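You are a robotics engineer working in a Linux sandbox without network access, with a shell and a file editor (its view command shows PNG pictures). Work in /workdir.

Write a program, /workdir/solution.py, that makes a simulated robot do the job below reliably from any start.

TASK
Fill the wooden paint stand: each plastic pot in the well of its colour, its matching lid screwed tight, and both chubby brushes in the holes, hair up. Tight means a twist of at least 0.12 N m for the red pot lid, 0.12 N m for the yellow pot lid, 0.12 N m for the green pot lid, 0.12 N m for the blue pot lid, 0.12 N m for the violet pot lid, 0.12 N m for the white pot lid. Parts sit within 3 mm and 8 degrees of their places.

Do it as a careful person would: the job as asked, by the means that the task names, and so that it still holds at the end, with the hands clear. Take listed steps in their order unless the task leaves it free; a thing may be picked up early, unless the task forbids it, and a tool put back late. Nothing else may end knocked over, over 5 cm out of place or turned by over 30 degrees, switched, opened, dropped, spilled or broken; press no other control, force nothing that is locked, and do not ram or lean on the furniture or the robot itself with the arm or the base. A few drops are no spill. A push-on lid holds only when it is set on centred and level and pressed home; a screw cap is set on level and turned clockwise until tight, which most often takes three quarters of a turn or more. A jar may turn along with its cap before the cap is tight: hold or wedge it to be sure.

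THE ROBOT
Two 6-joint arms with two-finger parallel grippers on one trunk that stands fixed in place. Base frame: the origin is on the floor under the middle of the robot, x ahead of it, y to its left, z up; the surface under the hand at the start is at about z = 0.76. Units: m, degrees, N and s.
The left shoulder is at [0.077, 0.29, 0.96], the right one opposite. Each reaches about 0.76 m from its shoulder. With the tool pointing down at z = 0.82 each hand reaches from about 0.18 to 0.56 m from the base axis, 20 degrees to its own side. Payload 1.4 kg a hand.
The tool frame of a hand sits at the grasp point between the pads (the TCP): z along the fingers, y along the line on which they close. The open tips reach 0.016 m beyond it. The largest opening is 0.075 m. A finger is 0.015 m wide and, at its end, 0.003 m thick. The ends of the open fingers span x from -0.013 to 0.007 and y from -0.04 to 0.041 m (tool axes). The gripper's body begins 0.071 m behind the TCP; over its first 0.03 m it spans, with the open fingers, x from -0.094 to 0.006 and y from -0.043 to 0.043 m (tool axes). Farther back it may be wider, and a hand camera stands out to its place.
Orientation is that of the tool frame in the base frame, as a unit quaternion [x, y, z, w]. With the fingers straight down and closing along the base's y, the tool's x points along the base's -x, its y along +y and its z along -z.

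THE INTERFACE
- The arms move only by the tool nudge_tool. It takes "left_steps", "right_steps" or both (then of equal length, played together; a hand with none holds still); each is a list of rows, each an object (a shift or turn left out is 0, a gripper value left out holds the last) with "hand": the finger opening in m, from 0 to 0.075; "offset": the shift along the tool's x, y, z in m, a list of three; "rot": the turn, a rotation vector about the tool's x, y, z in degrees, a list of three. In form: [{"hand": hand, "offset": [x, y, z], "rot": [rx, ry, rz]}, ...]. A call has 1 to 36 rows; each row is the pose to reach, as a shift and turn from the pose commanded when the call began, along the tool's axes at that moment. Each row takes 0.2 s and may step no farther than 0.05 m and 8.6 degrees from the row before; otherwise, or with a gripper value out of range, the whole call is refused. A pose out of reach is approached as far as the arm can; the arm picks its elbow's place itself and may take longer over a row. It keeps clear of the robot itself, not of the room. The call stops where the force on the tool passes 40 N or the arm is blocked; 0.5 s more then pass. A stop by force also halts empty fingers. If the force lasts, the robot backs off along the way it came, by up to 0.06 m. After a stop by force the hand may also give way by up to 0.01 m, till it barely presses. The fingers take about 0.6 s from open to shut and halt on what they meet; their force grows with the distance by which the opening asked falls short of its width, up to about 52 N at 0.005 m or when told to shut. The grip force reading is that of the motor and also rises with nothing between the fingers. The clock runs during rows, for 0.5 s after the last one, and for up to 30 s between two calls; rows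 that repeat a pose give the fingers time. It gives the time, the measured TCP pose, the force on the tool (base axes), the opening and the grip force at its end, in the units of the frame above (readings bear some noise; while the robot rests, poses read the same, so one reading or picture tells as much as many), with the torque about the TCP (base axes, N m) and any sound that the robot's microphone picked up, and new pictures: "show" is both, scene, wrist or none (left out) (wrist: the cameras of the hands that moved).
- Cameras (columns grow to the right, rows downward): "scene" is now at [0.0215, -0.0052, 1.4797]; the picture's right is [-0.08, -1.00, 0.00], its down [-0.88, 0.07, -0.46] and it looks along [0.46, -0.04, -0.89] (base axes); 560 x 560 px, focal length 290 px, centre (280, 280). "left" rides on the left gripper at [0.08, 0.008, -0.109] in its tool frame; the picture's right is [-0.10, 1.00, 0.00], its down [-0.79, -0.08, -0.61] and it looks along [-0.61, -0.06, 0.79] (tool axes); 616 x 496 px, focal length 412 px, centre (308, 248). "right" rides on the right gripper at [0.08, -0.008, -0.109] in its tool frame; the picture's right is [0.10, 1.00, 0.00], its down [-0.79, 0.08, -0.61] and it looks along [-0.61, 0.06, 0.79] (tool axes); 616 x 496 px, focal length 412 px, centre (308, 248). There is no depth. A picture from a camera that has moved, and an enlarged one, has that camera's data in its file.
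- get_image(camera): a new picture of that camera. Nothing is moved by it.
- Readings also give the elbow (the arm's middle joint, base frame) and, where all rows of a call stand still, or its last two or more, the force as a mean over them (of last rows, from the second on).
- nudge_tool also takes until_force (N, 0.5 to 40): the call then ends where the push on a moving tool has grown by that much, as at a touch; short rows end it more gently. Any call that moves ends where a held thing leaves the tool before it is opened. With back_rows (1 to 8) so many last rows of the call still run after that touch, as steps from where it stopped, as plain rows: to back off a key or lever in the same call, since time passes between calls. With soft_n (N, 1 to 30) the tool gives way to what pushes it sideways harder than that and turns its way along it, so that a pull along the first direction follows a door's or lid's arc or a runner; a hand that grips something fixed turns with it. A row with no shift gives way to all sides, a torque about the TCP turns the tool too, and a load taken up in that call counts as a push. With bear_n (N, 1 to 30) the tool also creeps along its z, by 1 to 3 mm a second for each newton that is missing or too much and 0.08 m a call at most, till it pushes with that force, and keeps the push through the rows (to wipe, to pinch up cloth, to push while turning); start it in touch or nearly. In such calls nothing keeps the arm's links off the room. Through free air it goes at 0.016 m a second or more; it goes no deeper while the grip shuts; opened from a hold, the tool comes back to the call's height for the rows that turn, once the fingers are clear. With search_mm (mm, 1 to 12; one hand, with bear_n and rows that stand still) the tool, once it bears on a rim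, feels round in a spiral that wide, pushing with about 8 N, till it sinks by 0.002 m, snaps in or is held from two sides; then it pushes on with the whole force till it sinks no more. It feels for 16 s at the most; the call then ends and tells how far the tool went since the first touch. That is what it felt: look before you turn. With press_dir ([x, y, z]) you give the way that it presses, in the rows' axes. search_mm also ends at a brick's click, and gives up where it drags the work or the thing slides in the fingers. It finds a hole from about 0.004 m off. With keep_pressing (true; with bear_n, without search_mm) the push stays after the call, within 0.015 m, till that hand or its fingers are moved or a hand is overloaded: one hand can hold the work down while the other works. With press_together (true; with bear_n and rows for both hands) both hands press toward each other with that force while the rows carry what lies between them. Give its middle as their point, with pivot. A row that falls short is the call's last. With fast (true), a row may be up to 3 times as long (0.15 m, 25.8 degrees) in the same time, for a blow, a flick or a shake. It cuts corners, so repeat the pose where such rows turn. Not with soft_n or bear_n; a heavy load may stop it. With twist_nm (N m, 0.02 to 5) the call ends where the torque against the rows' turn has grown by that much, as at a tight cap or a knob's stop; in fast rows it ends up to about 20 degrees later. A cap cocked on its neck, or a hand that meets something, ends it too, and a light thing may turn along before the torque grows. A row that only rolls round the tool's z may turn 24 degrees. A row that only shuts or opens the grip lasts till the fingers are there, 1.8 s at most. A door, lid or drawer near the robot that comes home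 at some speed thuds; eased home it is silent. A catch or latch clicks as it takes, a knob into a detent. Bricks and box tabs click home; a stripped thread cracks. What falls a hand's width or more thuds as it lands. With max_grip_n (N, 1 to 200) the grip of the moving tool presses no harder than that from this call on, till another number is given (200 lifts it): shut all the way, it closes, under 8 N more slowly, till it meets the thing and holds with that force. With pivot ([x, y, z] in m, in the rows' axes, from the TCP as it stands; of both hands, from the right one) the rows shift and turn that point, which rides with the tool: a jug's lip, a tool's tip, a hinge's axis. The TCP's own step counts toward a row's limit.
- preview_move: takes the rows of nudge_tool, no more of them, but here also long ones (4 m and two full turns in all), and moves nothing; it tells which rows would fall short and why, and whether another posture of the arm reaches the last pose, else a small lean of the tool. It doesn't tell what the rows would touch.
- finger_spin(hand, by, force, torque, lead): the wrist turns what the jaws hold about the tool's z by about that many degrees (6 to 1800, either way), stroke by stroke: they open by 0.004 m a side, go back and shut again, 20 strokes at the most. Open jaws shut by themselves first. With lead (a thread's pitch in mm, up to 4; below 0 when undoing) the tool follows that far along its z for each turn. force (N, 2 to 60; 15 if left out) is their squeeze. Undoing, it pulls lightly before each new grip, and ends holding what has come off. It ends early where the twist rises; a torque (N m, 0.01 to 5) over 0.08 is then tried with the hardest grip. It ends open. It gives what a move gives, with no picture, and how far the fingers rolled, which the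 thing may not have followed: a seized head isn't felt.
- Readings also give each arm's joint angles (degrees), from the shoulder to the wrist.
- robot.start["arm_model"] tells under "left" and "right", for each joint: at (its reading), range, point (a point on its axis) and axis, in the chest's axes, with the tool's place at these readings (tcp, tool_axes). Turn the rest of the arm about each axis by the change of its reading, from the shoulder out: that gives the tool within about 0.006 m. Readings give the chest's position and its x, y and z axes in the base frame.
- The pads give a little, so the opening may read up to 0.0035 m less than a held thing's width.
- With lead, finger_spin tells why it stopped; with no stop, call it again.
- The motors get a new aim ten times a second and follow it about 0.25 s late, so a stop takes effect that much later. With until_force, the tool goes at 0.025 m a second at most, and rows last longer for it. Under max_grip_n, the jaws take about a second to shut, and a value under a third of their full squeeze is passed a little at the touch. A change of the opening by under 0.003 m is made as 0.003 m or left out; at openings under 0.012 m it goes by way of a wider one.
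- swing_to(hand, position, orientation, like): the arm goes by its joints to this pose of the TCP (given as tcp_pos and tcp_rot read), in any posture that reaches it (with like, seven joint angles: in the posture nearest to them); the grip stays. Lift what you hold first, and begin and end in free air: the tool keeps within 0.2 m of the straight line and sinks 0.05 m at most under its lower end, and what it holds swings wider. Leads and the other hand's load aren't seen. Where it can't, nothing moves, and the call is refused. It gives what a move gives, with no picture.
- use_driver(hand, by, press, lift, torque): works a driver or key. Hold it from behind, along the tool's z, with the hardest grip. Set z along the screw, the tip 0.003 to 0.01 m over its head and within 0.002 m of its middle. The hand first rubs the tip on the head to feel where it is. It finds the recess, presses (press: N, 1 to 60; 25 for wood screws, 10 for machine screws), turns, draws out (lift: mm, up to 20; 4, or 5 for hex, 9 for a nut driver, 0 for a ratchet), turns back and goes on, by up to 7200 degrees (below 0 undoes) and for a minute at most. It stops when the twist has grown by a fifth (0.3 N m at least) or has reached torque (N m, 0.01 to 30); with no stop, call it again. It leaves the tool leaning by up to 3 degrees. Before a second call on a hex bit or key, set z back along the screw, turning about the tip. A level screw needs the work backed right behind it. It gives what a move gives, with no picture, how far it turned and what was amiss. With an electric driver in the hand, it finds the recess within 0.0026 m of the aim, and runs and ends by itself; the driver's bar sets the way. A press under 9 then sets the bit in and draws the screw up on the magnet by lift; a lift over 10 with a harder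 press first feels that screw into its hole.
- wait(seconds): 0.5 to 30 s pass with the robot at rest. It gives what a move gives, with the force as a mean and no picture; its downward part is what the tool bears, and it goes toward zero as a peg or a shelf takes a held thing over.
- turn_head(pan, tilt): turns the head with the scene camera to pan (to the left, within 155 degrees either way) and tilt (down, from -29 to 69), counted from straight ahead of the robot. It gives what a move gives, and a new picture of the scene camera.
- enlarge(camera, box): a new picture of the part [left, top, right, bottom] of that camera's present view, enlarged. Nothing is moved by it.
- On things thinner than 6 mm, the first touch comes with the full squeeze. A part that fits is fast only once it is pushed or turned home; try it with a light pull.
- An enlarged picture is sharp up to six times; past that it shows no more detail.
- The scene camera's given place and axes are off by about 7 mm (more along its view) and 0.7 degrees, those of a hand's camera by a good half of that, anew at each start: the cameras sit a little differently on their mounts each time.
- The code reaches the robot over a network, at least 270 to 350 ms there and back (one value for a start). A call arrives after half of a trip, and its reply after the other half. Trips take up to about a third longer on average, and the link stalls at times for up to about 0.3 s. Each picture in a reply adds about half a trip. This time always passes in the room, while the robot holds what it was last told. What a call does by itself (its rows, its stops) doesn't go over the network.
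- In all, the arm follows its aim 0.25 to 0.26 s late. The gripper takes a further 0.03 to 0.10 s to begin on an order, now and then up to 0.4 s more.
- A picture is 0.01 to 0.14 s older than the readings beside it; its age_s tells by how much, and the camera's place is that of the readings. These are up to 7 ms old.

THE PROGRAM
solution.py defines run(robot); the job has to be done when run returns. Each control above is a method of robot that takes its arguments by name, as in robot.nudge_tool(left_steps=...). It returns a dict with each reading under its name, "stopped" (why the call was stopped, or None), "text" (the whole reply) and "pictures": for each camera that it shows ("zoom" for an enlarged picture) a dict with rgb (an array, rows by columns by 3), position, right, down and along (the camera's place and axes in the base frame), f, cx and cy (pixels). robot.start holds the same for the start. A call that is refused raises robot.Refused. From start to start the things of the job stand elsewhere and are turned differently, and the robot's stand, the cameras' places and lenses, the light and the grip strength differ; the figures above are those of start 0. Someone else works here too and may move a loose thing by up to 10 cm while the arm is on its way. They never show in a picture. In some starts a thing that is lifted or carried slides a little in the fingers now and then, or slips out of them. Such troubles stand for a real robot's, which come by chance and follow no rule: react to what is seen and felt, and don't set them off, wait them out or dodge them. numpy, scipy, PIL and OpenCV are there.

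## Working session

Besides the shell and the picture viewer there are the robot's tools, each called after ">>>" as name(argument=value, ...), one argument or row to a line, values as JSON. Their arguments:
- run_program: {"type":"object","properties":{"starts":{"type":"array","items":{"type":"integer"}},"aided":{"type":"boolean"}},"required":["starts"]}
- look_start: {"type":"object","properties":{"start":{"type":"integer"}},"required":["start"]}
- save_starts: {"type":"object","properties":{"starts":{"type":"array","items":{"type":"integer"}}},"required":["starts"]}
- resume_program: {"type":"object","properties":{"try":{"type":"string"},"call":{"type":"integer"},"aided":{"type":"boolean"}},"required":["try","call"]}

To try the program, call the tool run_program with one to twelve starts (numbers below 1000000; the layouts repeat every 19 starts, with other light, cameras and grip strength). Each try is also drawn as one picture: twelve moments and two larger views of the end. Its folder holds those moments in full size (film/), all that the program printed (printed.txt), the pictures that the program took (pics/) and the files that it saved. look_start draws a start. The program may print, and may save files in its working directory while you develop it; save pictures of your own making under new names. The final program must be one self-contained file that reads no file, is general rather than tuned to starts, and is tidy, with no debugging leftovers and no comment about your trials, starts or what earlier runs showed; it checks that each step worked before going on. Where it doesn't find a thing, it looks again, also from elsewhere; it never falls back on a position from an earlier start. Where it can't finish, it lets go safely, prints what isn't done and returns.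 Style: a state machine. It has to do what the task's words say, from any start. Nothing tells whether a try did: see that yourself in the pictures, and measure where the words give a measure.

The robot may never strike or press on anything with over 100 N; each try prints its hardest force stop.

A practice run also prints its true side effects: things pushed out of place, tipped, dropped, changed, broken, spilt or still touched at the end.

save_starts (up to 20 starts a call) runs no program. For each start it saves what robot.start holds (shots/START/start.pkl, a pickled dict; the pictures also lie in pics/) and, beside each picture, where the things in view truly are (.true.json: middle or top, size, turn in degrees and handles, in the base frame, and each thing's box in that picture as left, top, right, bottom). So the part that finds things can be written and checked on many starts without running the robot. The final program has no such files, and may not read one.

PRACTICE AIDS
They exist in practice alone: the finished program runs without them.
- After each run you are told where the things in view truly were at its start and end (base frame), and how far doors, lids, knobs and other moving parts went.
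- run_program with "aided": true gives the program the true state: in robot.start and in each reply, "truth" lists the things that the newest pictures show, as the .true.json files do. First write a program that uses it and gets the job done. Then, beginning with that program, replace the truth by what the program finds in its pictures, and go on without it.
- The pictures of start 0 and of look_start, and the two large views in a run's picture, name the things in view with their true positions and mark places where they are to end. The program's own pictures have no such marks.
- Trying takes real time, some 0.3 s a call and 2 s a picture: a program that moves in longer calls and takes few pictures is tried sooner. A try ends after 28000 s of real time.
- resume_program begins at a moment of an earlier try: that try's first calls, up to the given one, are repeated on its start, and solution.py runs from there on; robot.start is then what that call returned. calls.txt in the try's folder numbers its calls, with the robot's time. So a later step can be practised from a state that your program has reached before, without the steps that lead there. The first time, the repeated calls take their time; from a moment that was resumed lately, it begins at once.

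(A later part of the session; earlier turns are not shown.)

```bash
cd /workdir && wc -l geo.py plan.py hand.py see.py job.py && cat job.py | head -700
```

```text
   215 geo.py
   183 plan.py
   235 hand.py
   513 see.py
   862 job.py
  2008 total
from see import *

# ---------------------------------------------------------------- what is known of the table

STRIP_HALF = 0.12
USUAL_MERIT = {'pot': 0.88, 'lid': 0.92, 'jar': 0.86, 'brush': 0.84}


def credit(thing, merit):
    """Above 0 where a match in a wide view is good enough to be believed."""
    return merit - USUAL_MERIT[thing.kind] + 0.26


def stands_at(thing, spot):
    return norm(thing.pose[:3, 3] - spot[:3, 3]) < 0.02 and angle(thing.pose[:3, 2], Z) < 10


class Table:
    """The stand and the things of the job. The bench is the place where the stand was first seen."""

    def __init__(self, stand):
        self.bench = self.stand = stand
        self.paints = {colour: [Thing('pot', colour, None), Thing('lid', colour, None)] for colour in WELLS}
        self.brushes = [Thing('brush', 'chubby', None) for _ in HOLES]
        self.rests = {}

    def things(self):
        return [thing for group in (*self.paints.values(), self.brushes) for thing in group]

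    def placed(self, *but):
        return [thing for thing in self.things() if thing.pose is not None and thing not in but]

    def block(self):
        """The stand as a solid."""
        return Solid(apply(self.stand, box((*-STAND_HALF, TABLE - STAND_TOP), (*STAND_HALF, 0))))

    def obstacles(self, *but):
        """The trunk, the stand, whatever lies beyond the things of the job, the brushes' rests and those things."""
        farthest = max([0.09] + [apply(inv(self.bench), thing.pose[:3, 3])[0] for thing in self.placed()])
        clutter = Solid(apply(self.bench, box((farthest + 0.045, -0.7, -0.03), (0.7, 0.7, 0.012))))
        return [TRUNK, self.block(), clutter, *(rest for pair in self.rests.values() for rest in pair), *self.placed(*but)]

    def may_be_propped(self, thing, place):
        """Whether a thing can lie on rests at a place: only a brush does, where one was first seen."""
        gaps = [rest.distance(place[:3, 3]) for pair in self.rests.values() for rest in pair]
        return thing.kind == 'brush' and (len(self.rests) < len(self.brushes) or min(gaps) < 0.03)

    def floor_under(self, view, thing, place):
        """The height of what a thing rests on: the stand, a wooden board, rests on that or, also if it leans, the table."""
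        if (np.abs(apply(inv(self.stand), place[:3, 3])[:2]) < STAND_HALF).all():
            return STAND_TOP
        around = circle(0.03, BOARD) + place[:3, 3] * [1, 1, 0]
        off_stand = self.block().distance(view.at_height(around, STAND_TOP)) > 0.003
        wood, table = (view.sample(view.like(paint), view.pixels(around[None]))[0, off_stand].sum() for paint in ('wood', 'table'))
        if wood < max(table, 8) or askew(place) > 9:
            return TABLE
        return ON_RESTS - thing.radius if self.may_be_propped(thing, place) else BOARD

    def note(self, thing, place):
        """Records where a thing rests; under a brush that lies high there are two wooden rests."""
        thing.pose = place
        if place is not None and self.may_be_propped(thing, place) and abs(place[2, 3] - ON_RESTS) < 0.007:
            frame = pose(np.array([place[:3, 2], np.cross(Z, place[:3, 2]), Z]).T, place[:3, 3] * [1, 1, 0])
            self.rests[thing] = [Solid(apply(frame, box((x - 0.005, -0.015, TABLE), (x + 0.005, 0.015, 0.782)))) for x in (-0.061, 0.019)]

    def taken(self, point, *but):
        """Whether a known thing is at a point."""
        return any(thing.distance(point) < 0.006 for thing in self.placed(*but))

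    def homes(self, thing):
        """The places in the stand that are meant for a thing."""
        if thing.kind == 'brush':
            return [self.stand @ shift([*hole, -SIZES['brush'][1] - HOLE_DEPTH]) for hole in HOLES]
        return [self.stand @ shift([*WELLS[thing.colour], -SIZES['pot'][1] - WELL_DEPTH])]

    def strip(self):
        """Places on the free strip of the table between the boards, and how handy each is."""
        front = np.clip(0.26 - self.bench[0, 3], -0.135, -0.115)
        ways = np.array(list(product(front + np.arange(0, 0.21, 0.04), np.linspace(-STRIP_HALF, STRIP_HALF, 25), [TABLE - STAND_TOP])))
        places = self.bench @ shift(ways)
        free = self.block().distance(places[:, :3, 3] + 0.01 * Z) > 0.035
        return places[free], front - ways[free, 0]

    def spot(self, thing, wanted_y):
        """A pose for a thing to stand on the free strip."""
        places, handy = self.strip()
        places = places @ shift(-SIZES[thing.kind][1] * Z)
        room = np.min([other.distance(places[:, :3, 3]) for other in self.placed(thing)], 0, initial=1)
        return places[(handy + 10 * np.minimum(room, 0.075) - np.abs(places[:, 1, 3] - wanted_y)).argmax()]


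# ---------------------------------------------------------------- the job

LID_SET, LID_TIGHT, NECK_DEPTH = 0.019, 0.015, 0.006
TABLE_TURN, AIR_TURN = 520, 150
STOP_TWIST, SLIP_TWIST = 0.42, 0.27
PLANTED_MERIT, HELD_MERIT = 0.45, 0.35
CLOSE_MERIT = {'pot': 0.52, 'lid': 0.58, 'jar': 0.44, 'brush': 0.5}
SURE_MERIT = {'pot': 0.55, 'lid': 0.84, 'jar': 0.5}
PUSH = np.linspace(0.1, 1, 8)[:, None] * [0, 0, -3.5]
RUB = PUSH[-1] + (np.sin(np.radians(np.arange(45, 361, 45)))[:, None] * circle(1.8, 0, 6)[:3, None]).reshape(-1, 3)
BESIDE = 0.002 * np.array([(0, 0), (0, 0), (1, 0), (-1, 0), (0, 1), (0, -1)])
PATIENCE = 9
HEAD_LEEWAY = spread(0.01, [0.7, 0.7, 1.4])
SIDE_TILTS = (30, 45, 60, 75, 90)
CLEAR_SIGHT = np.array([-0.3, 0, 0.95])
CALIBRATION_VIEWS = [(0, 0, 0, 0.27), (70, 15, 60, 0.24), (0, 25, 0, 0.21), (-70, 15, -60, 0.24), (0, 15, 90, 0.19), (20, 15, -90, 0.19)]


class Job:
    def __init__(self, robot):
        self.robot = robot
        readings = dict(robot.start)
        self.arms = left, right = [Arm(robot, side, readings) for side in ('left', 'right')]
        left.other, right.other = right, left
        self.cameras = {name: Camera(robot, name) for name in ('scene', 'left', 'right')}
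        self.table = self.head = self.task = None
        self.calibrated, self.covered, self.tight, self.done = set(), set(), set(), {}
        self.troubles, self.barren, self.widths = Counter(), [], {'pot': [], 'lid': []}
        self.dice = np.random.default_rng(0)

    def holder(self, thing):
        return next((arm for arm in self.arms if arm.load is thing), None)

    def obstacles(self, arm):
        """What an arm has to keep clear of, the other arm included."""
        for each in self.arms:
            if each.load:
                each.load.pose = each.load_pose
        return (self.table.obstacles(arm.load) if self.table else [TRUNK]) + arm.other.solids()

    def travel(self, arm, goal):
        arm.travel(arm.way_to(goal, self.obstacles(arm)))

    def park(self, arm):
        arm.park(self.obstacles(arm))

    def park_both(self):
        """An empty hand goes first, unless only the other one has a free way."""
        for arm in sorted(self.arms, key=lambda arm: (arm.way_to_rest(self.obstacles(arm)) is None, arm.load is not None)):
            self.park(arm)

    def varied(self, merits):
        """The merits, shaken up after trouble so that another way gets its turn."""
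        return merits + 0.12 * min(self.troubles[self.task], 4) * self.dice.random(merits.shape)

    # ------------------------------------------------------------ looking

    def view(self, name, camera, around, arms, parts):
        """A view, enlarged around some points, in which some arms and parts hide what lies behind them."""
        depth = 1 if around is None else apply(inv(camera), around.mean(0))[2] + 0.005
        limbs = [filled(part, 0.008) for arm in arms for part in arm.parts()]
        limbs = [points[(0.02 < ahead) & (ahead < depth)] for points in limbs for ahead in [apply(inv(camera), points)[:, 2]]]
        return self.cameras[name].view(camera, around, [part for part in parts + limbs if len(part) > 2])

    def look(self, arm, around=None):
        arm.settle()
        return self.view(arm.side, arm.camera, around, [arm.other], arm.parts()[:5])

    def look_down(self, around):
        return self.view('scene', self.head, around, self.arms, [TRUNK.corners])

    def look_at(self, arm, thing, margin):
        return self.look(arm, (apply(thing.pose, thing.outline())[:, None] + circle(margin, 0, 4)).reshape(-1, 3))

    def go_over(self, arm, point, yaw, lean, toward, height):
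        """Brings a camera over a point, or as near as the arm can."""
        root = arm.model.root[:3, 3]
        bearing = np.degrees(np.arctan2(*(point - root)[1::-1]))
        tool = spin(bearing + toward) @ spin(-lean, Y) @ spin(yaw - toward) @ pose(DOWN)
        sight = apply(tool, unit(CLEAR_SIGHT))
        tool = shift(point + sight * height / sight[2] - apply(tool, arm.model.mount[:3, 3])) @ tool
        while arm.model.margin(tool) < 4 and norm(tool[:2, 3] - root[:2]) > 0.2:
            tool[:2, 3] += 0.01 * unit(root[:2] - tool[:2, 3])
        self.travel(arm, tool)

    def way_to_see(self, arm, thing, points, eye, near, tilts):
        """A way, if there is one, to see some points at a thing from another side than an eye does, with the arm close to a pose."""
        target, mount, ways, obstacles = points.mean(0), arm.model.mount, directions(tilts, 15), self.obstacles(arm)
        sight = pose(along(CLEAR_SIGHT, np.zeros(3))[:3, :3], mount[:3, 3])
        tools = along(-ways, target)[:, None] @ SPINS[::2] @ shift(-0.21 * Z) @ inv(sight)
        rays = points + np.linspace(0.1, 0.9, 17)[:, None, None, None] * (target + 0.21 * ways[:, None] - points)
        open_air = ramp(np.min([obstacle.distance(rays.reshape(-1, 3)) for obstacle in obstacles if obstacle is not thing], 0), 0, 0.008)
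        seen = open_air.reshape(rays.shape[:-1]).min(0)[:, None] * self.cameras[arm.side].shows(mount, hand_parts(arm.opening)[:5], apply(inv(tools), points))
        if thing.kind == 'brush':
            axis = thing.pose[:3, 2]
            apart = 90 - np.abs(90 - angle(np.cross(ways, axis), np.cross(eye - target, axis)))
            sides = ramp(apart, 10, 55) * ramp(norm(np.cross(ways, axis)), 0.4, 0.85)
        else:
            sides = ramp(angle(ways, eye - target), 10, 38)
        merits = self.varied(4 * seen.mean(-1) + 2 * sides[:, None] - 0.3 * norm(arm.model.joints(tools) - arm.model.joints(near)))
        usable = (arm.model.margin(tools) > 4) & (seen.mean(-1) > 0.4)
        tools, merits = tools[usable], merits[usable]
        for first in range(0, len(tools), 100):
            batch = np.argsort(-merits)[first:first + 100]
            room = arm.room(tools[batch], obstacles, BOARD, 0.04)
            best = np.argsort(-merits[batch] - 0.7 * ramp(room, 0.022, 0.04))
            for tool in tools[batch][best][room[best] > 0.022][:8]:
                path = arm.way_to(tool, obstacles, 0.014)
                if path is not None:
                    return path

    def anchor(self, view):
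        """How far a view's camera is off, by the stand that it shows; None if that is not where it should be."""
        seen = find_stand(view, self.table.stand, 0.03, spread(0.003, [0.3, 0.3, 0.6]))
        if seen is not None and norm(seen[:3, 3] - self.table.stand[:3, 3]) < 0.015:
            return self.table.stand @ inv(seen)

    def missed(self, thing):
        """Forgets a thing that a close look does not show, unless it is felt in a hand; gives the trouble."""
        if not self.holder(thing):
            self.barren.append(Thing(thing.kind, thing.colour, thing.pose))
            thing.pose = None
        return Trouble(f'the {thing} is not seen where it should be')

    def find_resting(self, views, thing):
        """Updates where a thing rests, if close views show it; tells whether they do."""
        place, merit = find_again(views, thing)
        for mate in self.table.paints.get(thing.colour, []):
            if mate is not thing and not self.holder(mate) and merit < 0.8:
                mates_place, mates_merit = find_on(views, mate, [thing.mark], thing.bottom())
                if mates_merit > max(merit + 0.18, 0.75):
                    mate.pose, thing.pose = mates_place, None
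                    raise Trouble(f'what was taken for the {thing} is the {mate}')
        if merit < CLOSE_MERIT[thing.kind]:
            return False
        place = right_way_up(views[0], place) if thing.kind == 'lid' else place
        stands = thing.kind != 'brush' and angle(place[:3, 2], Z) < 7
        self.table.note(thing, aligned(thing.pose, shift(place[:3, 3]) if stands else place))
        return True

    def find_held(self, views, holder, leeway, fan=93):
        """Updates where a thing is in a hand, if close views show it; gives the merit, 0 if they do not."""
        thing = holder.load
        holder.check_grip(thing)
        place, merit = find_near(views, thing, holder.load_pose, leeway, holder.tool, fan)
        if merit < HELD_MERIT:
            return 0
        thing.pose = aligned(holder.load_pose, place)
        return merit

    def measure_load(self, arm):
        """Checks the grip and sees how the load sits in it; in doubt, or if it is seen end on, the other hand looks how it leans.

        A brush lies in line with the hand's camera, which cannot tell how it has turned.
        """
        thing, helper, shifts = arm.load, arm.other, [0.002, 0.001, 0.002]
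        arm.check_grip(thing)
        thing.pose = arm.load_pose
        if thing.kind == 'brush':
            return
        view = self.look_at(arm, thing, 0.01)
        merit = self.find_held([view], arm, spread(shifts, [1, 5, 1]))
        place, axis = thing.pose, thing.pose[:3, 2]
        if merit < SURE_MERIT[thing.kind] or angle(axis, arm.load_pose[:3, 2]) > 10 or abs(angle(axis, view.eye - place[:3, 3]) - 90) > 70:
            path = self.way_to_see(helper, thing, thing.spots(), view.eye, helper.tool, SIDE_TILTS)
            if path is not None:
                helper.travel(path)
                if self.find_held([self.look_at(helper, thing, 0.025), view], arm, spread(0.005, 3)):
                    arm.grip = inv(arm.tool) @ thing.pose
                    self.find_held([view], arm, spread(shifts, 1), fan=1)
                    place = thing.pose
                self.park(helper)
        thing.pose, arm.grip = place, inv(arm.tool) @ place

    def pot_hangs_on(self, arm):
        """Sees if the lid in a hand has taken hold of its pot and lifted it; then the load is a jar."""
        lid = Thing('lid', arm.load.colour, arm.load_pose)
        pot = Thing('pot', lid.colour, lid.pose @ shift(-(LID_SET + LID_TIGHT) / 2 * Z))
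        view = self.look_at(arm, pot, 0.015).behind([lid])
        guesses = lid.pose @ along(directions([0, 5], 4), np.zeros(3)) @ inv(lid.pose) @ pot.pose
        if max(fit([view], looks_of(pot), guess, spread(0.001, 2), reach=0.002)[1] for guess in guesses) < 0.55:
            return False
        arm.grip = arm.grip @ shift(-LID_TIGHT * Z)
< truncated lines 282-429 >
...thing.opening), (0.03, thing.opening))], 0)
        merits = np.repeat(merits[np.isfinite(merits)], len(spins)) + np.where(gaps > 0.003, 2 * ramp(gaps, 0, 0.012), -np.inf)
        best = np.argsort(-merits)[:60]
        tools, merits = tools[best], merits[best]
        x, obstacles = self.table.bench[0, 3], self.table.obstacles(thing)
        points = np.array(list(product((x - 0.12, x - 0.06, x), (-0.03, 0, 0.03), (0.87, 0.9, 0.94, 0.98))))
        places = (along(directions(range(0, 181, 30), 30), points[:, None])[:, :, None] @ spins).reshape(-1, 4, 4)
        swept = spin(-np.arange(0, sweep + 1, 30.0)) @ held
        for tool in swept:
            places = places[(giver.model.margin(places @ tool) > 3) & (apply(places @ tool, WRIST_FROM_TOOL)[:, 2] > 0.88)]
        for tool in swept:
            places = places[giver.room(places @ tool, obstacles, BOARD) > 0.015]
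        aims = places[:, None] @ tools
        wrists = apply(aims, WRIST_FROM_TOOL)
        margins = np.minimum(taker.model.margin(aims), giver.model.margin(places[:, None] @ swept).min(1, keepdims=True))
        apart = taker.sign * (wrists - apply(places @ held, WRIST_FROM_TOOL)[:, None])[..., 1]
        totals = self.varied(merits + 2 * ramp(margins, 3, 14) + 2 * ramp(apart, 0.1, 0.35) - 12 * places[:, None, 2, 3])
        totals[(margins < 3) | (apart < 0.12) | (wrists[..., 2] < 0.88)] = -np.inf
        for i, j in zip(*np.unravel_index(np.argsort(-totals, axis=None)[:1000], totals.shape)):
            way = aims[i, j] @ shift([0 * Z, -APPROACH * Z])
            if np.isfinite(totals[i, j]) and taker.model.margin(way[1]) > -5 and taker.room(way, obstacles, BOARD).min() > 0.018:
                if taker.room(way, [Solid(part) for part in link_parts(giver.model.frames(places[i] @ held), BERTH)]).min() > 0.01:
                    break
        else:
            raise Trouble(f'the hands cannot meet at the {thing}')
        self.park(taker)
        self.travel(giver, places[i] @ held)
        thing.pose = giver.load_pose
        if not self.take(taker, thing, thing.pose @ tools[j], lambda views: self.find_held(views, giver, spread(0.005, 3)), SIDE_TILTS):
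            giver.grip = inv(giver.tool) @ thing.pose
            raise Trouble(f'the {thing} has turned in the {giver.side} hand')

    def hover(self, arm, goal, *but, height=HOVER, unveil=False):
        """Brings the load over a goal, a brush from the side; gives the goal, spun to suit.

        To unveil the goal, the load keeps as far aside as it takes for the hand's camera to see past it.
        """
        tools = goal @ SPINS @ inv(arm.grip)
        merits = self.rate_load(arm, goal, *but) - 0.03 * norm(arm.model.joints(tools) - arm.joints)
        best = self.varied(merits + np.abs(tools[:, 1, 2]) * (arm.load.kind == 'brush')).argmax()
        down = (tools[best] @ arm.model.mount)[:3, 1]
        aside = unveil * max(0.034 - 0.06 * down[2], 0) * unit(down * [1, 1, 0])
        self.park(arm.other)
        self.travel(arm, shift(height * Z + aside) @ tools[best])
        return goal @ SPINS[best]

    def set_down(self, arm, goal):
        goal = self.hover(arm, goal, height=0.025)
        self.measure_load(arm)
        if not arm.load_upright:
            raise Trouble(f'the {arm.load} has turned in the {arm.side} hand')
        arm.glide(shift(0.003 * Z) @ aligned(arm.load_pose, goal) @ inv(arm.grip))
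        arm.press(0.008)
        arm.release()

    def bring(self, thing, goal, *but):
        """Gets a thing into a hand that can set it at a goal, by way of the table or the other hand if need be."""
        grasps = GRASPS[thing.kind][0]
        for _ in range(7):
            holder = self.holder(thing)
            if holder and not holder.holds_hair and self.rate_load(holder, goal, *but).max() > 0.5:
                return holder
            spot = self.table.spot(thing, 0)
            final = {arm: self.rate_at(arm, thing, goal, grasps, *but).max(1) for arm in self.arms}
            staged = thing.kind == 'brush' or (not holder and stands_at(thing, spot))
            interim = {arm: -np.inf if staged else self.rate_at(arm, thing, spot, grasps).max(1) for arm in self.arms}
            leaves_top_free = grasps[:, 2, 2] * (thing.kind != 'brush') - 30 * grasps[:, 2, 3] * (thing.kind == 'pot')
            prospects = {arm: np.maximum(2 * final[arm] - 0.5, np.maximum(interim[arm], leaves_top_free - 3)) for arm in self.arms}
            if not holder:
                self.pick_up(thing, prospects)
            elif not staged and self.rate_load(holder, spot).max() > 0.5:
                self.set_down(holder, spot)
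            else:
                self.meet(holder, prospects[holder.other])
                holder.release()
                self.park(holder)
                self.measure_load(holder.other)
        raise Trouble(f'no grip on the {thing} suits its place')

    def land(self, arm, goal):
        """Brings the load's foot to a pose; the joints stick and slip, so that may take several approaches."""
        foot = SIZES[arm.load.kind][1] * Z
        for count in range(4):
            if count:
                arm.move(shift(0.016 * Z) @ arm.aim, 0.005)
            arm.glide(goal @ inv(arm.grip), 0.005)
            if norm((apply(arm.load_pose, foot) - apply(goal, foot))[:2]) < 0.0009:
                break

    def insert(self, arm, goal, depth, beside):
        """Lowers the load to a goal of which the last depth lies in or over another part; tells if it went home, else lifts it.

        It aims beside the goal by so much along the line of sight, which pictures tell worst, and across it.
        """
        if arm.holds_hair or not arm.load_upright:
            return False
        goal, ahead = aligned(arm.load_pose, goal), unit(arm.camera[:3, 2] * [1, 1, 0])

        def height():
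            return arm.load_pose[2, 3] - goal[2, 3]

        self.land(arm, shift(beside @ [ahead, np.cross(Z, ahead)] + (depth + 0.004) * Z) @ goal)
        arm.press(height() - depth + 0.005)
        touch = arm.aim
        arm.bear(touch, PUSH)
        if depth > NECK_DEPTH and height() > depth - 0.004:
            arm.bear(touch, RUB)
        if height() < depth - 0.002:
            arm.move(shift(-(depth + 0.003) * Z) @ touch, 0.0025)
        arm.check_grip(arm.load)
        if -0.007 < height() < min(depth / 3, 0.005):
            return True
        arm.move(shift(0.025 * Z) @ touch, 0.005)
        return False

    def twirl(self, arm, lid, stroke, grasp):
        """Turns a lid in strokes, pressing so that its pot stays; a jar that turns as a whole soon walks off."""
        turned, first = 0, lid.pose
        while True:
            arm.glide(lid.pose @ stroke[0] @ grasp, 0.006)
            arm.shut_on(lid)
            held, centre = inv(lid.pose @ stroke[0]) @ arm.tool, shift(arm.load_pose[:3, 3])
            arm.press(0.025)
            for part in np.array_split(stroke[1:], (len(stroke) + 8) // 10):
                arm.go(shift(-0.028 * Z) @ centre @ part @ held)
                turned += STROKE_STEP * len(part)
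                lid.pose = shift(arm.load_pose[:3, 3])
                if turned > TABLE_TURN or (turned > 150 and norm((lid.pose - first)[:2, 3]) > 0.012):
                    return arm.move(arm.tool, 0.005)
            arm.move(arm.tool, 0.005)
            arm.load = None
            arm.set_opening(lid.opening)
            arm.go(shift(0.012 * Z) @ lid.pose @ stroke[::-1] @ grasp)

    def wring(self, arm, helper):
        """Turns a lid through one stroke while the helper holds the pot and feels the twist; tells if it came tight."""
        helper.settle()
        axis, start, idle = arm.load_pose, arm.aim, helper.torque
        turned, twists = 0, [0]
        while turned < AIR_TURN:
            turned += 3 if twists[-1] < SLIP_TWIST else 1.5
            arm.go([axis @ spin(-turned) @ inv(axis) @ start])
            helper.check_grip(helper.load)
            twists.append(abs(helper.torque - idle))
            if twists[-1] > STOP_TWIST or min(twists[-10:]) > SLIP_TWIST:
                return True
        arm.set_opening(helper.load.opening)
        arm.go(axis @ spin(np.arange(-turned, 10, STROKE_STEP)) @ inv(axis) @ start)
        arm.glide(axis @ inv(arm.grip))
        arm.set_opening(0)
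        arm.check_grip(helper.load)
        return False

    # ------------------------------------------------------------ states: each gives the next one

    def set_up(self):
        """Finds the stand, whose place sets the frame of all later measures."""
        self.park_both()
        pan, tilt = [(0, 60), (15, 52), (-15, 66)][self.troubles[None] % 3]
        head = camera_pose(self.robot.turn_head(pan=pan, tilt=tilt)['pictures']['scene'])
        middle = shift([0.48, 0, STAND_TOP])
        view = self.cameras['scene'].view(head, apply(middle, box((-0.23, -0.25, 0), (0.23, 0.25, 0))))
        rough = spot_stand(view, middle, 0.3, range(-30, 31, 6))
        self.cameras['scene'].balance(view, rough)
        seen = find_stand(view, rough, 0.03, HEAD_LEEWAY)
        if seen is None:
            raise Trouble('the stand is not seen')
        stand = aligned(seen, shift(view.at_height(seen[:3, 3], STAND_TOP)))
        self.table, self.head = Table(stand), stand @ inv(seen) @ head
        return self.survey

    def survey(self):
        """Looks the table over with the head."""
        self.park_both()
        for arm in self.arms:
            if arm.load and arm.load.kind == 'lid' and arm.load.colour in self.covered:
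                self.pot_hangs_on(arm)
        table = self.table
        corners = [apply(table.bench, box((-0.2, y - 0.2, 0), (0.16, y + 0.2, 0))) for y in (0, 0.36, -0.36)]
        areas = [(self.look_down(around), around) for around in corners]
        seen = find_stand(areas[0][0], table.stand, 0.12, HEAD_LEEWAY)
        if seen is not None:
            stand = aligned(seen, shift(areas[0][0].at_height(seen[:3, 3], STAND_TOP)))
            if norm(apply(stand, circle(0.1)) - apply(table.stand, circle(0.1))).max() > 0.003:
                for thing in self.done:
                    thing.pose = stand @ inv(table.stand) @ thing.pose
                table.stand = stand
            self.review(areas[0][0])
        self.confirm(areas)
        self.search(areas)
        return self.calibrate if len(self.calibrated) < 2 else self.choose

    def calibrate(self):
        """Learns an arm's errors from pictures of the stand."""
        arm = next(arm for arm in self.arms if arm not in self.calibrated)
        stand, joints, cameras, miss = self.table.stand, [], [], 1
        arm.model.errors = arm.model.MEAN
        for way in CALIBRATION_VIEWS:
            self.go_over(arm, stand[:3, 3] + 0.02 * Y, *way)
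            view = self.look(arm)
            rough = spot_stand(view, stand, 0.05, range(-9, 10, 3))
            self.cameras[arm.side].balance(view, rough)
            seen = find_stand(view, rough, 0.05, spread(0.01, [5, 5, 10]))
            if seen is not None:
                joints.append(arm.joints)
                cameras.append(stand @ inv(seen) @ view.camera)
                miss = arm.model.learn(np.array(joints), np.array(cameras))
        if len(joints) < 5 or miss > 0.003:
            raise Trouble(f'the {arm.side} arm does not agree with its camera')
        self.calibrated.add(arm)
        self.park(arm)
        return self.calibrate if len(self.calibrated) < 2 else self.choose

    def undone(self):
        """The tasks that are left: colours, then brushes."""
        table = self.table
        return [colour for colour, group in table.paints.items() if group[0] not in self.done] + [brush for brush in table.brushes if brush not in self.done]

    def choose(self):
        """Keeps to a task through three troubles, then tries the others first; standing brushes would be in the way."""
        tasks = [task for task in self.undone() if self.troubles[task] < PATIENCE]
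        self.task = min(tasks, key=lambda task: self.troubles[task] // 3 + 1.5 * (task not in WELLS), default=None)
        group = self.table.paints.get(self.task, [self.task])
        if any(arm.load and arm.load not in group for arm in self.arms):
            return self.put_aside
        if self.task is None:
            return None
        if any(thing.pose is None for thing in group):
            return self.seek
        if self.task in self.table.brushes:
            planted = any(norm(self.task.pose - home).max() < 1e-6 for home in self.table.homes(self.task))
            return self.inspect_brush if planted else self.plant_brush
        return self.seat_jar if self.task in self.tight else self.stage_pot

    def seek(self):
        """Looks for missing things farther out with the head, then from the hands."""
        table = self.table
        for arm, way in [(None, 0), *product(self.arms, [(-0.08, 0.04), (0.08, 0.04), (0.08, 0.3), (-0.1, 0.3)])]:
            if arm is None:
                corners = [apply(table.bench, box((x - 0.2, y - 0.2, 0), (x + 0.2, y + 0.2, 0))) for x, y in product((-0.05, 0.25), (-0.55, -0.18, 0.18, 0.55))]
                self.search([(self.look_down(around), around) for around in corners])
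            elif not arm.load:
                middle = apply(table.bench, [way[0], way[1] * arm.sign, 0])
                self.park(arm.other)
                self.go_over(arm, middle, 0, 15, 0, 0.29)
                self.search([(self.look(arm), middle + box((-0.16, -0.2, 0), (0.16, 0.2, 0)))])
            missing = [str(thing) for thing in table.paints.get(self.task, [self.task]) if thing.pose is None]
            if not missing:
                return self.choose
        self.troubles[self.task] += 2
        self.barren.clear()
        for mate in table.paints.get(self.task, []):
            if mate.pose is not None:
                self.missed(mate)
        raise Trouble('not found: ' + ', '.join(missing))

    def stage_pot(self):
        """Stands the pot where a hand can turn a lid on it."""
        pot, *lid = self.table.paints[self.task]
        spot = self.table.spot(pot, -0.04)
        if self.holder(pot) or not stands_at(pot, spot):
            if lid and self.holder(lid[0]):
                return self.put_aside
            self.set_down(self.bring(pot, spot), spot)
        return self.set_lid if lid else self.screw_lid

    def set_lid(self):
        pot, lid = self.table.paints[self.task]
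        for beside in BESIDE:
            goal = shift(pot.pose[:3, 3] + LID_SET * Z)
            arm = self.bring(lid, goal, pot)
            self.hover(arm, goal, pot, unveil=True)
            self.measure_load(arm)
            if self.task in self.covered and self.pot_hangs_on(arm):
                return self.stage_pot
            view = self.look(arm, apply(pot.pose, pot.outline() * 1.7)).behind([lid])
            if not self.find_resting([view], pot):
                raise self.missed(pot)
            if angle(pot.pose[:3, 2], Z) > 30:
```

```bash
cd /workdir && sed -n 280,432p job.py
```

```text
        """Two views of an upright brush and its hole: from another side than an eye's, and from a third.

        They are set right by the stand; unless they have to be exact, they also serve if it is hidden.
        """
        hole = home[:3, 3] * [1, 1, 0] + STAND_TOP * Z
        stand_end = apply(self.table.stand, box((-0.06, -0.115, 0.002), (0.06, -0.08, 0.002))[::2])
        points, views = np.r_[apply(brush.pose, np.linspace(-0.05, 0.03, 6)[:, None] * Z), hole + circle(0.025, 0.002, 4), stand_end], []
        for _ in range(4):
            arm.travel(self.way_to_see(arm, brush, points, eye, arm.tool, (35, 45, 55, 65)))
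            view = self.look(arm, hole + box((-0.07, -0.07, -0.01), (0.07, 0.07, 0.13)))
            error, eye = self.anchor(view.behind([*self.done, brush])), view.eye
            if error is not None:
                view.camera = error @ view.camera
            if error is not None or not exact:
                views.append(view.of(brush, self.done))
            if len(views) == 2:
                self.park(arm)
                return views
        raise Trouble('the stand is not where it was')

    def review(self, view):
        """Forgets the things in the stand that a view no longer shows as well as they were seen there."""
        for thing, merit in list(self.done.items()):
            if find_home([view.of(thing, self.done)], thing, thing.pose)[1] < merit - 0.15:
                print(f'trouble: the {thing} has left its place')
                del self.done[thing]
                thing.pose = None

    def confirm(self, areas):
        """Confirms the things where they were, in views of level areas; forgets those that are gone."""
        table = self.table
        planted = [brush for brush in table.placed() if brush.kind == 'brush' and brush.pose[2, 2] > 0.9]
        for thing in table.placed(*self.done, *planted, *(arm.load for arm in self.arms)):
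            view = min(areas, key=lambda area: norm(area[1].mean(0) - thing.pose[:3, 3]))[0]
            place, merit = find_at(view, thing, thing.mark, table.floor_under, thing.pose)
            table.note(thing, place if credit(thing, merit) > 0.03 else None)

    def search(self, areas):
        """Seeks the things whose places are not known, in views of level areas."""
        for colour, group in self.table.paints.items():
            lost = [thing for thing in group if thing.pose is None]
            if colour in self.covered and len(lost) == len(group):
                kinds = ['jar'] if colour in self.tight else ['jar', 'pot', 'lid']
                found = self.candidates(areas, [Thing(kind, colour, None) for kind in kinds])
                if found:
                    kinds = ['jar'] if max(found, key=found.get).kind == 'jar' else ['pot', 'lid']
                    group[:] = lost = [Thing(kind, colour, None) for kind in kinds]
            self.assign(lost, areas)
        self.assign([brush for brush in self.table.brushes if brush.pose is None], areas)

    def candidates(self, areas, sought):
        """Matches for things of one colour where no known thing is, and how believable each is."""
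        found = {}
        for (view, corners), kind in product(areas, sorted({thing.kind for thing in sought})):
            for seed in seeds(view, Thing(kind, sought[0].colour, None), corners.min(0), corners.max(0)):
                if not self.table.taken(seed):
                    thing = Thing(kind, sought[0].colour, None)
                    thing.pose, merit = find_at(view, thing, seed, self.table.floor_under)
                    if credit(thing, merit) > 0 and not any(map(thing.overlaps, self.table.placed())):
                        doubt = sum(str(other) == str(thing) and other.distance(thing.pose[:3, 3]) < 0.02 for other in self.barren)
                        found[thing] = credit(thing, merit) - 0.12 * doubt
        return {thing: belief for thing, belief in found.items() if belief > 0}

    def assign(self, lost, areas):
        """Gives one or two lost things the matches that are the most believable together."""
        found, kinds = self.candidates(areas, lost), Counter(thing.kind for thing in lost)
        choices = [*combinations(found, 1), *((a, b) for a, b in combinations(found, 2) if not a.overlaps(b))]
        choices = [matches for matches in choices if not Counter(match.kind for match in matches) - kinds]
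        for match in max(choices, key=lambda matches: sum(map(found.get, matches)), default=()):
            self.table.note(next(thing for thing in lost if thing.kind == match.kind and thing.pose is None), match.pose)

    # ------------------------------------------------------------ getting a thing into the right grip

    def rate_at(self, arm, thing, place, grasps, *but):
        """Merit of each grasp, at each spin, of a thing that stands at a place."""
        on_strip = abs(apply(inv(self.table.bench), place[:3, 3])[1]) < STRIP_HALF + 0.005
        floor = TABLE if on_strip else np.clip(Thing(thing.kind, None, place).bottom(), TABLE, BOARD)
        return rate(arm.model, place @ SPINS @ grasps[:, None], thing.opening, self.table.obstacles(thing, *but), floor)

    def rate_load(self, arm, place, *but):
        return self.rate_at(arm, arm.load, place, inv(arm.grip)[None], *but)[0]

    def take(self, arm, thing, tool, find, tilts):
        """Looks at a thing from two sides and grips it close to a planned pose, unless the looks disagree with that or each other."""
        grasp, back = inv(thing.pose) @ tool, shift(-APPROACH * Z)

        def turned():
            return angle((thing.pose @ grasp)[:3, :3].T, tool[:3, :3].T).max()

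        arm.set_opening(thing.opening)
        arm.travel(self.way_to_see(arm, thing, thing.spots(), apply(tool @ back, arm.model.mount[:3, 3]), tool @ back, tilts))
        aside = [view for view in [self.look_at(arm, thing, 0.025)] if find([view])]
        if turned() > 25:
            return False
        seen = thing.pose
        self.travel(arm, seen @ grasp @ back)
        if not find([self.look_at(arm, thing, 0.012 if aside else 0.025), *aside]):
            raise self.missed(thing)
        if aside and norm((thing.pose - seen)[:3, 3]) > 0.025:
            thing.pose = seen
            return False
        if turned() > 12 or (not self.holder(thing) and (thing.pose @ grasp)[2, 3] < tool[2, 3] - 0.006):
            return False
        goal = arm.within_reach(thing.pose @ grasp)
        arm.glide(goal @ shift(-0.035 * Z), 0.02)
        arm.glide(goal)
        arm.shut_on(thing)
        return True

    def pick_up(self, thing, prospects):
        grasps, merits = GRASPS[thing.kind]
        totals = self.varied(np.array([self.rate_at(arm, thing, thing.pose, grasps) + (merits + prospects[arm])[:, None] for arm in self.arms]))
        if not np.isfinite(totals.max()):
            self.missed(thing)
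            raise Trouble(f'no hand can get at the {thing}')
        side, grasp, spun = np.unravel_index(totals.argmax(), totals.shape)
        arm = self.arms[side]
        self.park(arm.other)
        if self.take(arm, thing, thing.pose @ SPINS[spun] @ grasps[grasp], lambda views: self.find_resting(views, thing), (0, 15, 30, 45, 55)):
            self.feel_end(arm)
            arm.move(shift(0.04 * Z) @ arm.aim, 0.008)
            self.measure_load(arm)

    def feel_end(self, arm):
        """The ends of the white jar look alike, but a lid is wider than a pot."""
        thing = arm.load
        if thing.kind in self.widths:
            self.widths[thing.kind].append(arm.opening)
        elif thing.colour == 'white':
            by_lid = arm.opening > np.mean([np.median(widths) for widths in self.widths.values()])
            if by_lid != (apply(inv(arm.grip), 0.009 * Z)[2] > 0.004):
                arm.grip = arm.grip @ pose(DOWN, sum(SIZES['jar'][1:]) * Z)

    def meet(self, giver, prospects, sweep=0):
        """The free hand grips what the other one holds, in the air, where that one can turn it through a sweep."""
        taker, thing = giver.other, giver.load
        grasps, merits = GRASPS[thing.kind]
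        merits, spins = merits + prospects, SPINS[::2]
        held = inv(giver.grip)
        solids = [Solid(apply(held, part)) for part in hand_parts(giver.opening)]
        tools = (spins @ grasps[np.isfinite(merits), None]).reshape(-1, 4, 4)
        gaps = np.min([clearance(tools @ shift(-back * Z), hand_outline(opening), solids, -1)
                       for back, opening in ((0, giver.opening), (0, thing.opening), (0.03, thing.opening))], 0)
        merits = np.repeat(merits[np.isfinite(merits)], len(spins)) + np.where(gaps > 0.003, 2 * ramp(gaps, 0, 0.012), -np.inf)
        best = np.argsort(-merits)[:60]
        tools, merits = tools[best], merits[best]
        x, obstacles = self.table.bench[0, 3], self.table.obstacles(thing)
        points = np.array(list(product((x - 0.12, x - 0.06, x), (-0.03, 0, 0.03), (0.87, 0.9, 0.94, 0.98))))
        places = (along(directions(range(0, 181, 30), 30), points[:, None])[:, :, None] @ spins).reshape(-1, 4, 4)
        swept = spin(-np.arange(0, sweep + 1, 30.0)) @ held
        for tool in swept:
            places = places[(giver.model.margin(places @ tool) > 3) & (apply(places @ tool, WRIST_FROM_TOOL)[:, 2] > 0.88)]
        for tool in swept:
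```

```bash
cd /workdir && sed -n 698,862p job.py
```

```text
            if not self.find_resting([view], pot):
                raise self.missed(pot)
            if angle(pot.pose[:3, 2], Z) > 30:
                raise Trouble(f'the {pot} does not stand')
            pot.pose = find_standing(view, pot)
            self.covered.add(self.task)
            if self.insert(arm, shift(pot.pose[:3, 3] + LID_SET * Z), NECK_DEPTH, beside):
                arm.release()
                self.table.paints[self.task] = [Thing('jar', self.task, shift([*lid.pose[:2, 3], pot.pose[2, 3]]))]
                return self.screw_lid
        raise Trouble(f'the {lid} does not go onto its pot')

    def screw_lid(self):
        """Screws the lid most of the way on, and sees that the pot comes along when it is lifted."""
        jar = self.table.paints[self.task][0]
        lid = Thing('lid', jar.colour, shift(jar.pose[:3, 3] + LID_SET * Z))
        grasp = pose(DOWN, 0.0115 * Z)
        strokes = {arm: arm.stroke(lid.pose, grasp, self.table.obstacles(jar)) for arm in self.arms}
        arm = max(self.arms, key=lambda arm: min(len(strokes[arm]), 36) - 5 * norm(arm.tool[:3, 3] - lid.pose[:3, 3]))
        stroke = strokes[arm]
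        if len(stroke) < 12:
            raise Trouble(f'no hand can turn the {lid}')
        self.park(arm.other)
        arm.set_opening(lid.opening)
        self.travel(arm, shift(0.045 * Z) @ lid.pose @ stroke[0] @ grasp)
        place, merit = find_near([self.look_at(arm, lid, 0.015)], lid, lid.pose, spread([0.01, 0.01, 0.002], 3), lid.pose @ stroke[0] @ grasp)
        if merit < CLOSE_MERIT['lid']:
            raise Trouble(f'the {lid} is not on its pot')
        lid.pose = shift(place[:3, 3])
        self.twirl(arm, lid, stroke, grasp)
        arm.move(shift(0.05 * Z) @ arm.aim, 0.006)
        if not self.pot_hangs_on(arm):
            self.table.paints[self.task] = [Thing('pot', jar.colour, shift([*lid.pose[:2, 3], jar.pose[2, 3]])), lid]
            raise Trouble(f'the {lid} has not taken hold')
        self.measure_load(arm)
        return self.tighten_lid

    def tighten_lid(self):
        """One hand holds the pot from below and feels the twist while the other turns the lid."""
        jar = self.table.paints[self.task][0]
        arm, grasps = self.holder(jar), GRASPS['jar'][0]
        helper = arm.other
        self.meet(arm, np.where((grasps[:, 2, 2] > 0.999) & (grasps[:, 2, 3] < 0), 0, -np.inf), AIR_TURN)
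        tight = any(self.wring(arm, helper) for _ in range(4))
        helper.release()
        self.park(helper)
        if not tight:
            raise Trouble(f'the {jar.colour} lid does not come tight')
        self.tight.add(self.task)
        self.measure_load(arm)
        return self.seat_jar

    def seat_jar(self):
        jar = self.table.paints[self.task][0]
        home = self.table.homes(jar)[0]
        for beside in BESIDE:
            arm = self.bring(jar, home)
            self.hover(arm, home)
            self.measure_load(arm)
            error = self.anchor(self.look(arm).behind([jar, *self.done]))
            if error is None:
                raise Trouble('the stand is not where it was')
            if self.insert(arm, inv(error) @ home, WELL_DEPTH, beside):
                arm.release()
                jar.pose = home
                return self.inspect_jar
        raise Trouble(f'the {jar} does not go into its well')

    def inspect_jar(self):
        """Sees with the head, the hands clear, that the jar stands in its well."""
        jar = self.table.paints[self.task][0]
        self.park_both()
        view = self.look_down(apply(jar.pose, jar.outline() * 1.3)).of(jar, self.done)
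        merit = find_home([view], jar, jar.pose)[1]
        if merit < (0.66 if jar.colour == 'white' else 0.48):
            raise Trouble(f'the {jar} is not seen in its well')
        self.done[jar] = merit
        return self.survey

    def plant_brush(self):
        """The other hand looks how the brush hangs over its hole and, before it is let go, that it has gone in."""
        brush, foot = self.task, SIZES['brush'][1] * Z
        home = next(home for home in self.table.homes(brush) if not self.table.taken(home[:3, 3], brush))
        for beside in BESIDE:
            arm = self.bring(brush, home)
            spun = self.hover(arm, home, height=HOLE_DEPTH + 0.035)
            arm.glide(shift((HOLE_DEPTH + 0.018) * Z) @ spun @ inv(arm.grip))
            brush.pose = expected = arm.load_pose
            if not self.find_held(self.views_of_brush(arm.other, brush, home, arm.camera[:3, 3]), arm, spread(0.003, 3)):
                raise self.missed(brush)
            arm.grip = inv(arm.tool) @ brush.pose
            if norm(apply(brush.pose, foot) - apply(expected, foot)) > 0.008 or not self.insert(arm, home, HOLE_DEPTH, beside):
                continue
            upright = shift((apply(arm.load_pose, foot) - apply(home, foot)) * [1, 1, 0]) @ aligned(arm.load_pose, home)
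            arm.glide(upright @ inv(arm.grip))
            place, merit = find_home(self.views_of_brush(arm.other, brush, home, arm.camera[:3, 3], exact=False), brush, home)
            if merit > PLANTED_MERIT and norm((place - home)[:2, 3]) < 0.006:
                arm.release()
                brush.pose = home
                return self.inspect_brush
            arm.move(shift((HOLE_DEPTH + 0.025) * Z) @ arm.aim, 0.005)
        raise Trouble(f'the {brush} does not go into its hole')

    def inspect_brush(self):
        """Sees from two sides that the brush stands upright in its hole."""
        brush, home = self.task, self.task.pose
        for arm in self.arms[::-1]:
            self.park(arm.other)
            place, merit = find_home(self.views_of_brush(arm, brush, home, self.head[:3, 3]), brush, home)
            if merit > PLANTED_MERIT and norm((place - home)[:2, 3]) < 0.0025:
                self.done[brush] = PLANTED_MERIT
                return self.survey
        brush.pose = place if merit > PLANTED_MERIT else None
        raise Trouble(f'the {brush} does not stand upright in its hole')

    def recover(self):
        """Lets go of what is not properly held, and draws the hands away from what they stand around and from each other."""
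        for arm in sorted(self.arms, key=lambda arm: (arm.fits(arm.load), arm.grip[2, 2] < 0) if arm.load else (True, True)):
            thing = arm.load
            if thing and not arm.fits(thing):
                arm.load = None
                thing.pose = thing.pose if self.holder(thing) else None
                arm.withdraw(thing.opening)
            elif thing and (arm.other.load is thing or thing not in self.table.things()):
                arm.release()
            elif not thing and self.table and any(other.distance(apply(arm.tool, 0.01 * Z)) < 0.012 for other in self.table.placed()):
                arm.withdraw(min(max(arm.opening + 0.012, 0.028), 0.075))
        for arm in sorted(self.arms, key=lambda arm: arm.load is not None):
            arm.shy_off(self.obstacles(arm))
        return self.survey if self.table else self.set_up

    def put_aside(self):
        """Sets down what a hand holds on the free strip, standing or lying as its grip allows."""
        arm = next(arm for arm in self.arms if arm.load)
        thing = arm.load
        strip, handy = self.table.strip()
        lying = shift(thing.radius * Z) @ spin(np.array([0.0, 180, 90, 270])) @ spin(90.0, Y)
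        standing = shift(-SIZES[thing.kind][1] * Z)
        stances = {'brush': lying[2:], 'lid': [standing, standing @ pose(DOWN)]}.get(thing.kind, [standing, *lying])
        places = (strip[::3, None] @ np.array(stances)).reshape(-1, 4, 4)
        rooms = clearance(places, thing.outline(), self.table.obstacles(thing), 0, 0.04)
        merits = 10 * rooms + (handy[::3, None] - 0.02 * np.arange(len(stances))).ravel() - 0.1 * np.abs(places[:, 1, 3])
        for drop, i in product((0.001, 0.006, 0.012, 0.02, 0.03), np.argsort(-merits)):
            goal = shift(drop * Z) @ places[i]
            if rooms[i] > 0.01 and np.isfinite(self.rate_load(arm, goal).max()):
                arm.move(self.hover(arm, goal, height=0.025) @ inv(arm.grip), 0.005)
                arm.release()
                return self.survey
        raise Trouble(f'there is no place to put the {thing} down')

    def run(self, state):
        while state:
            try:
                state = state()
            except (Trouble, self.robot.Refused) as trouble:
                print('trouble:', trouble)
                self.troubles[self.task] += 1
                state = self.recover if self.troubles[self.task] < PATIENCE + 4 else None
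        for task in self.undone() if self.table else ['the stand was not found']:
            print('not done:', task)


def run(robot):
    job = Job(robot)
    job.run(job.set_up)
```

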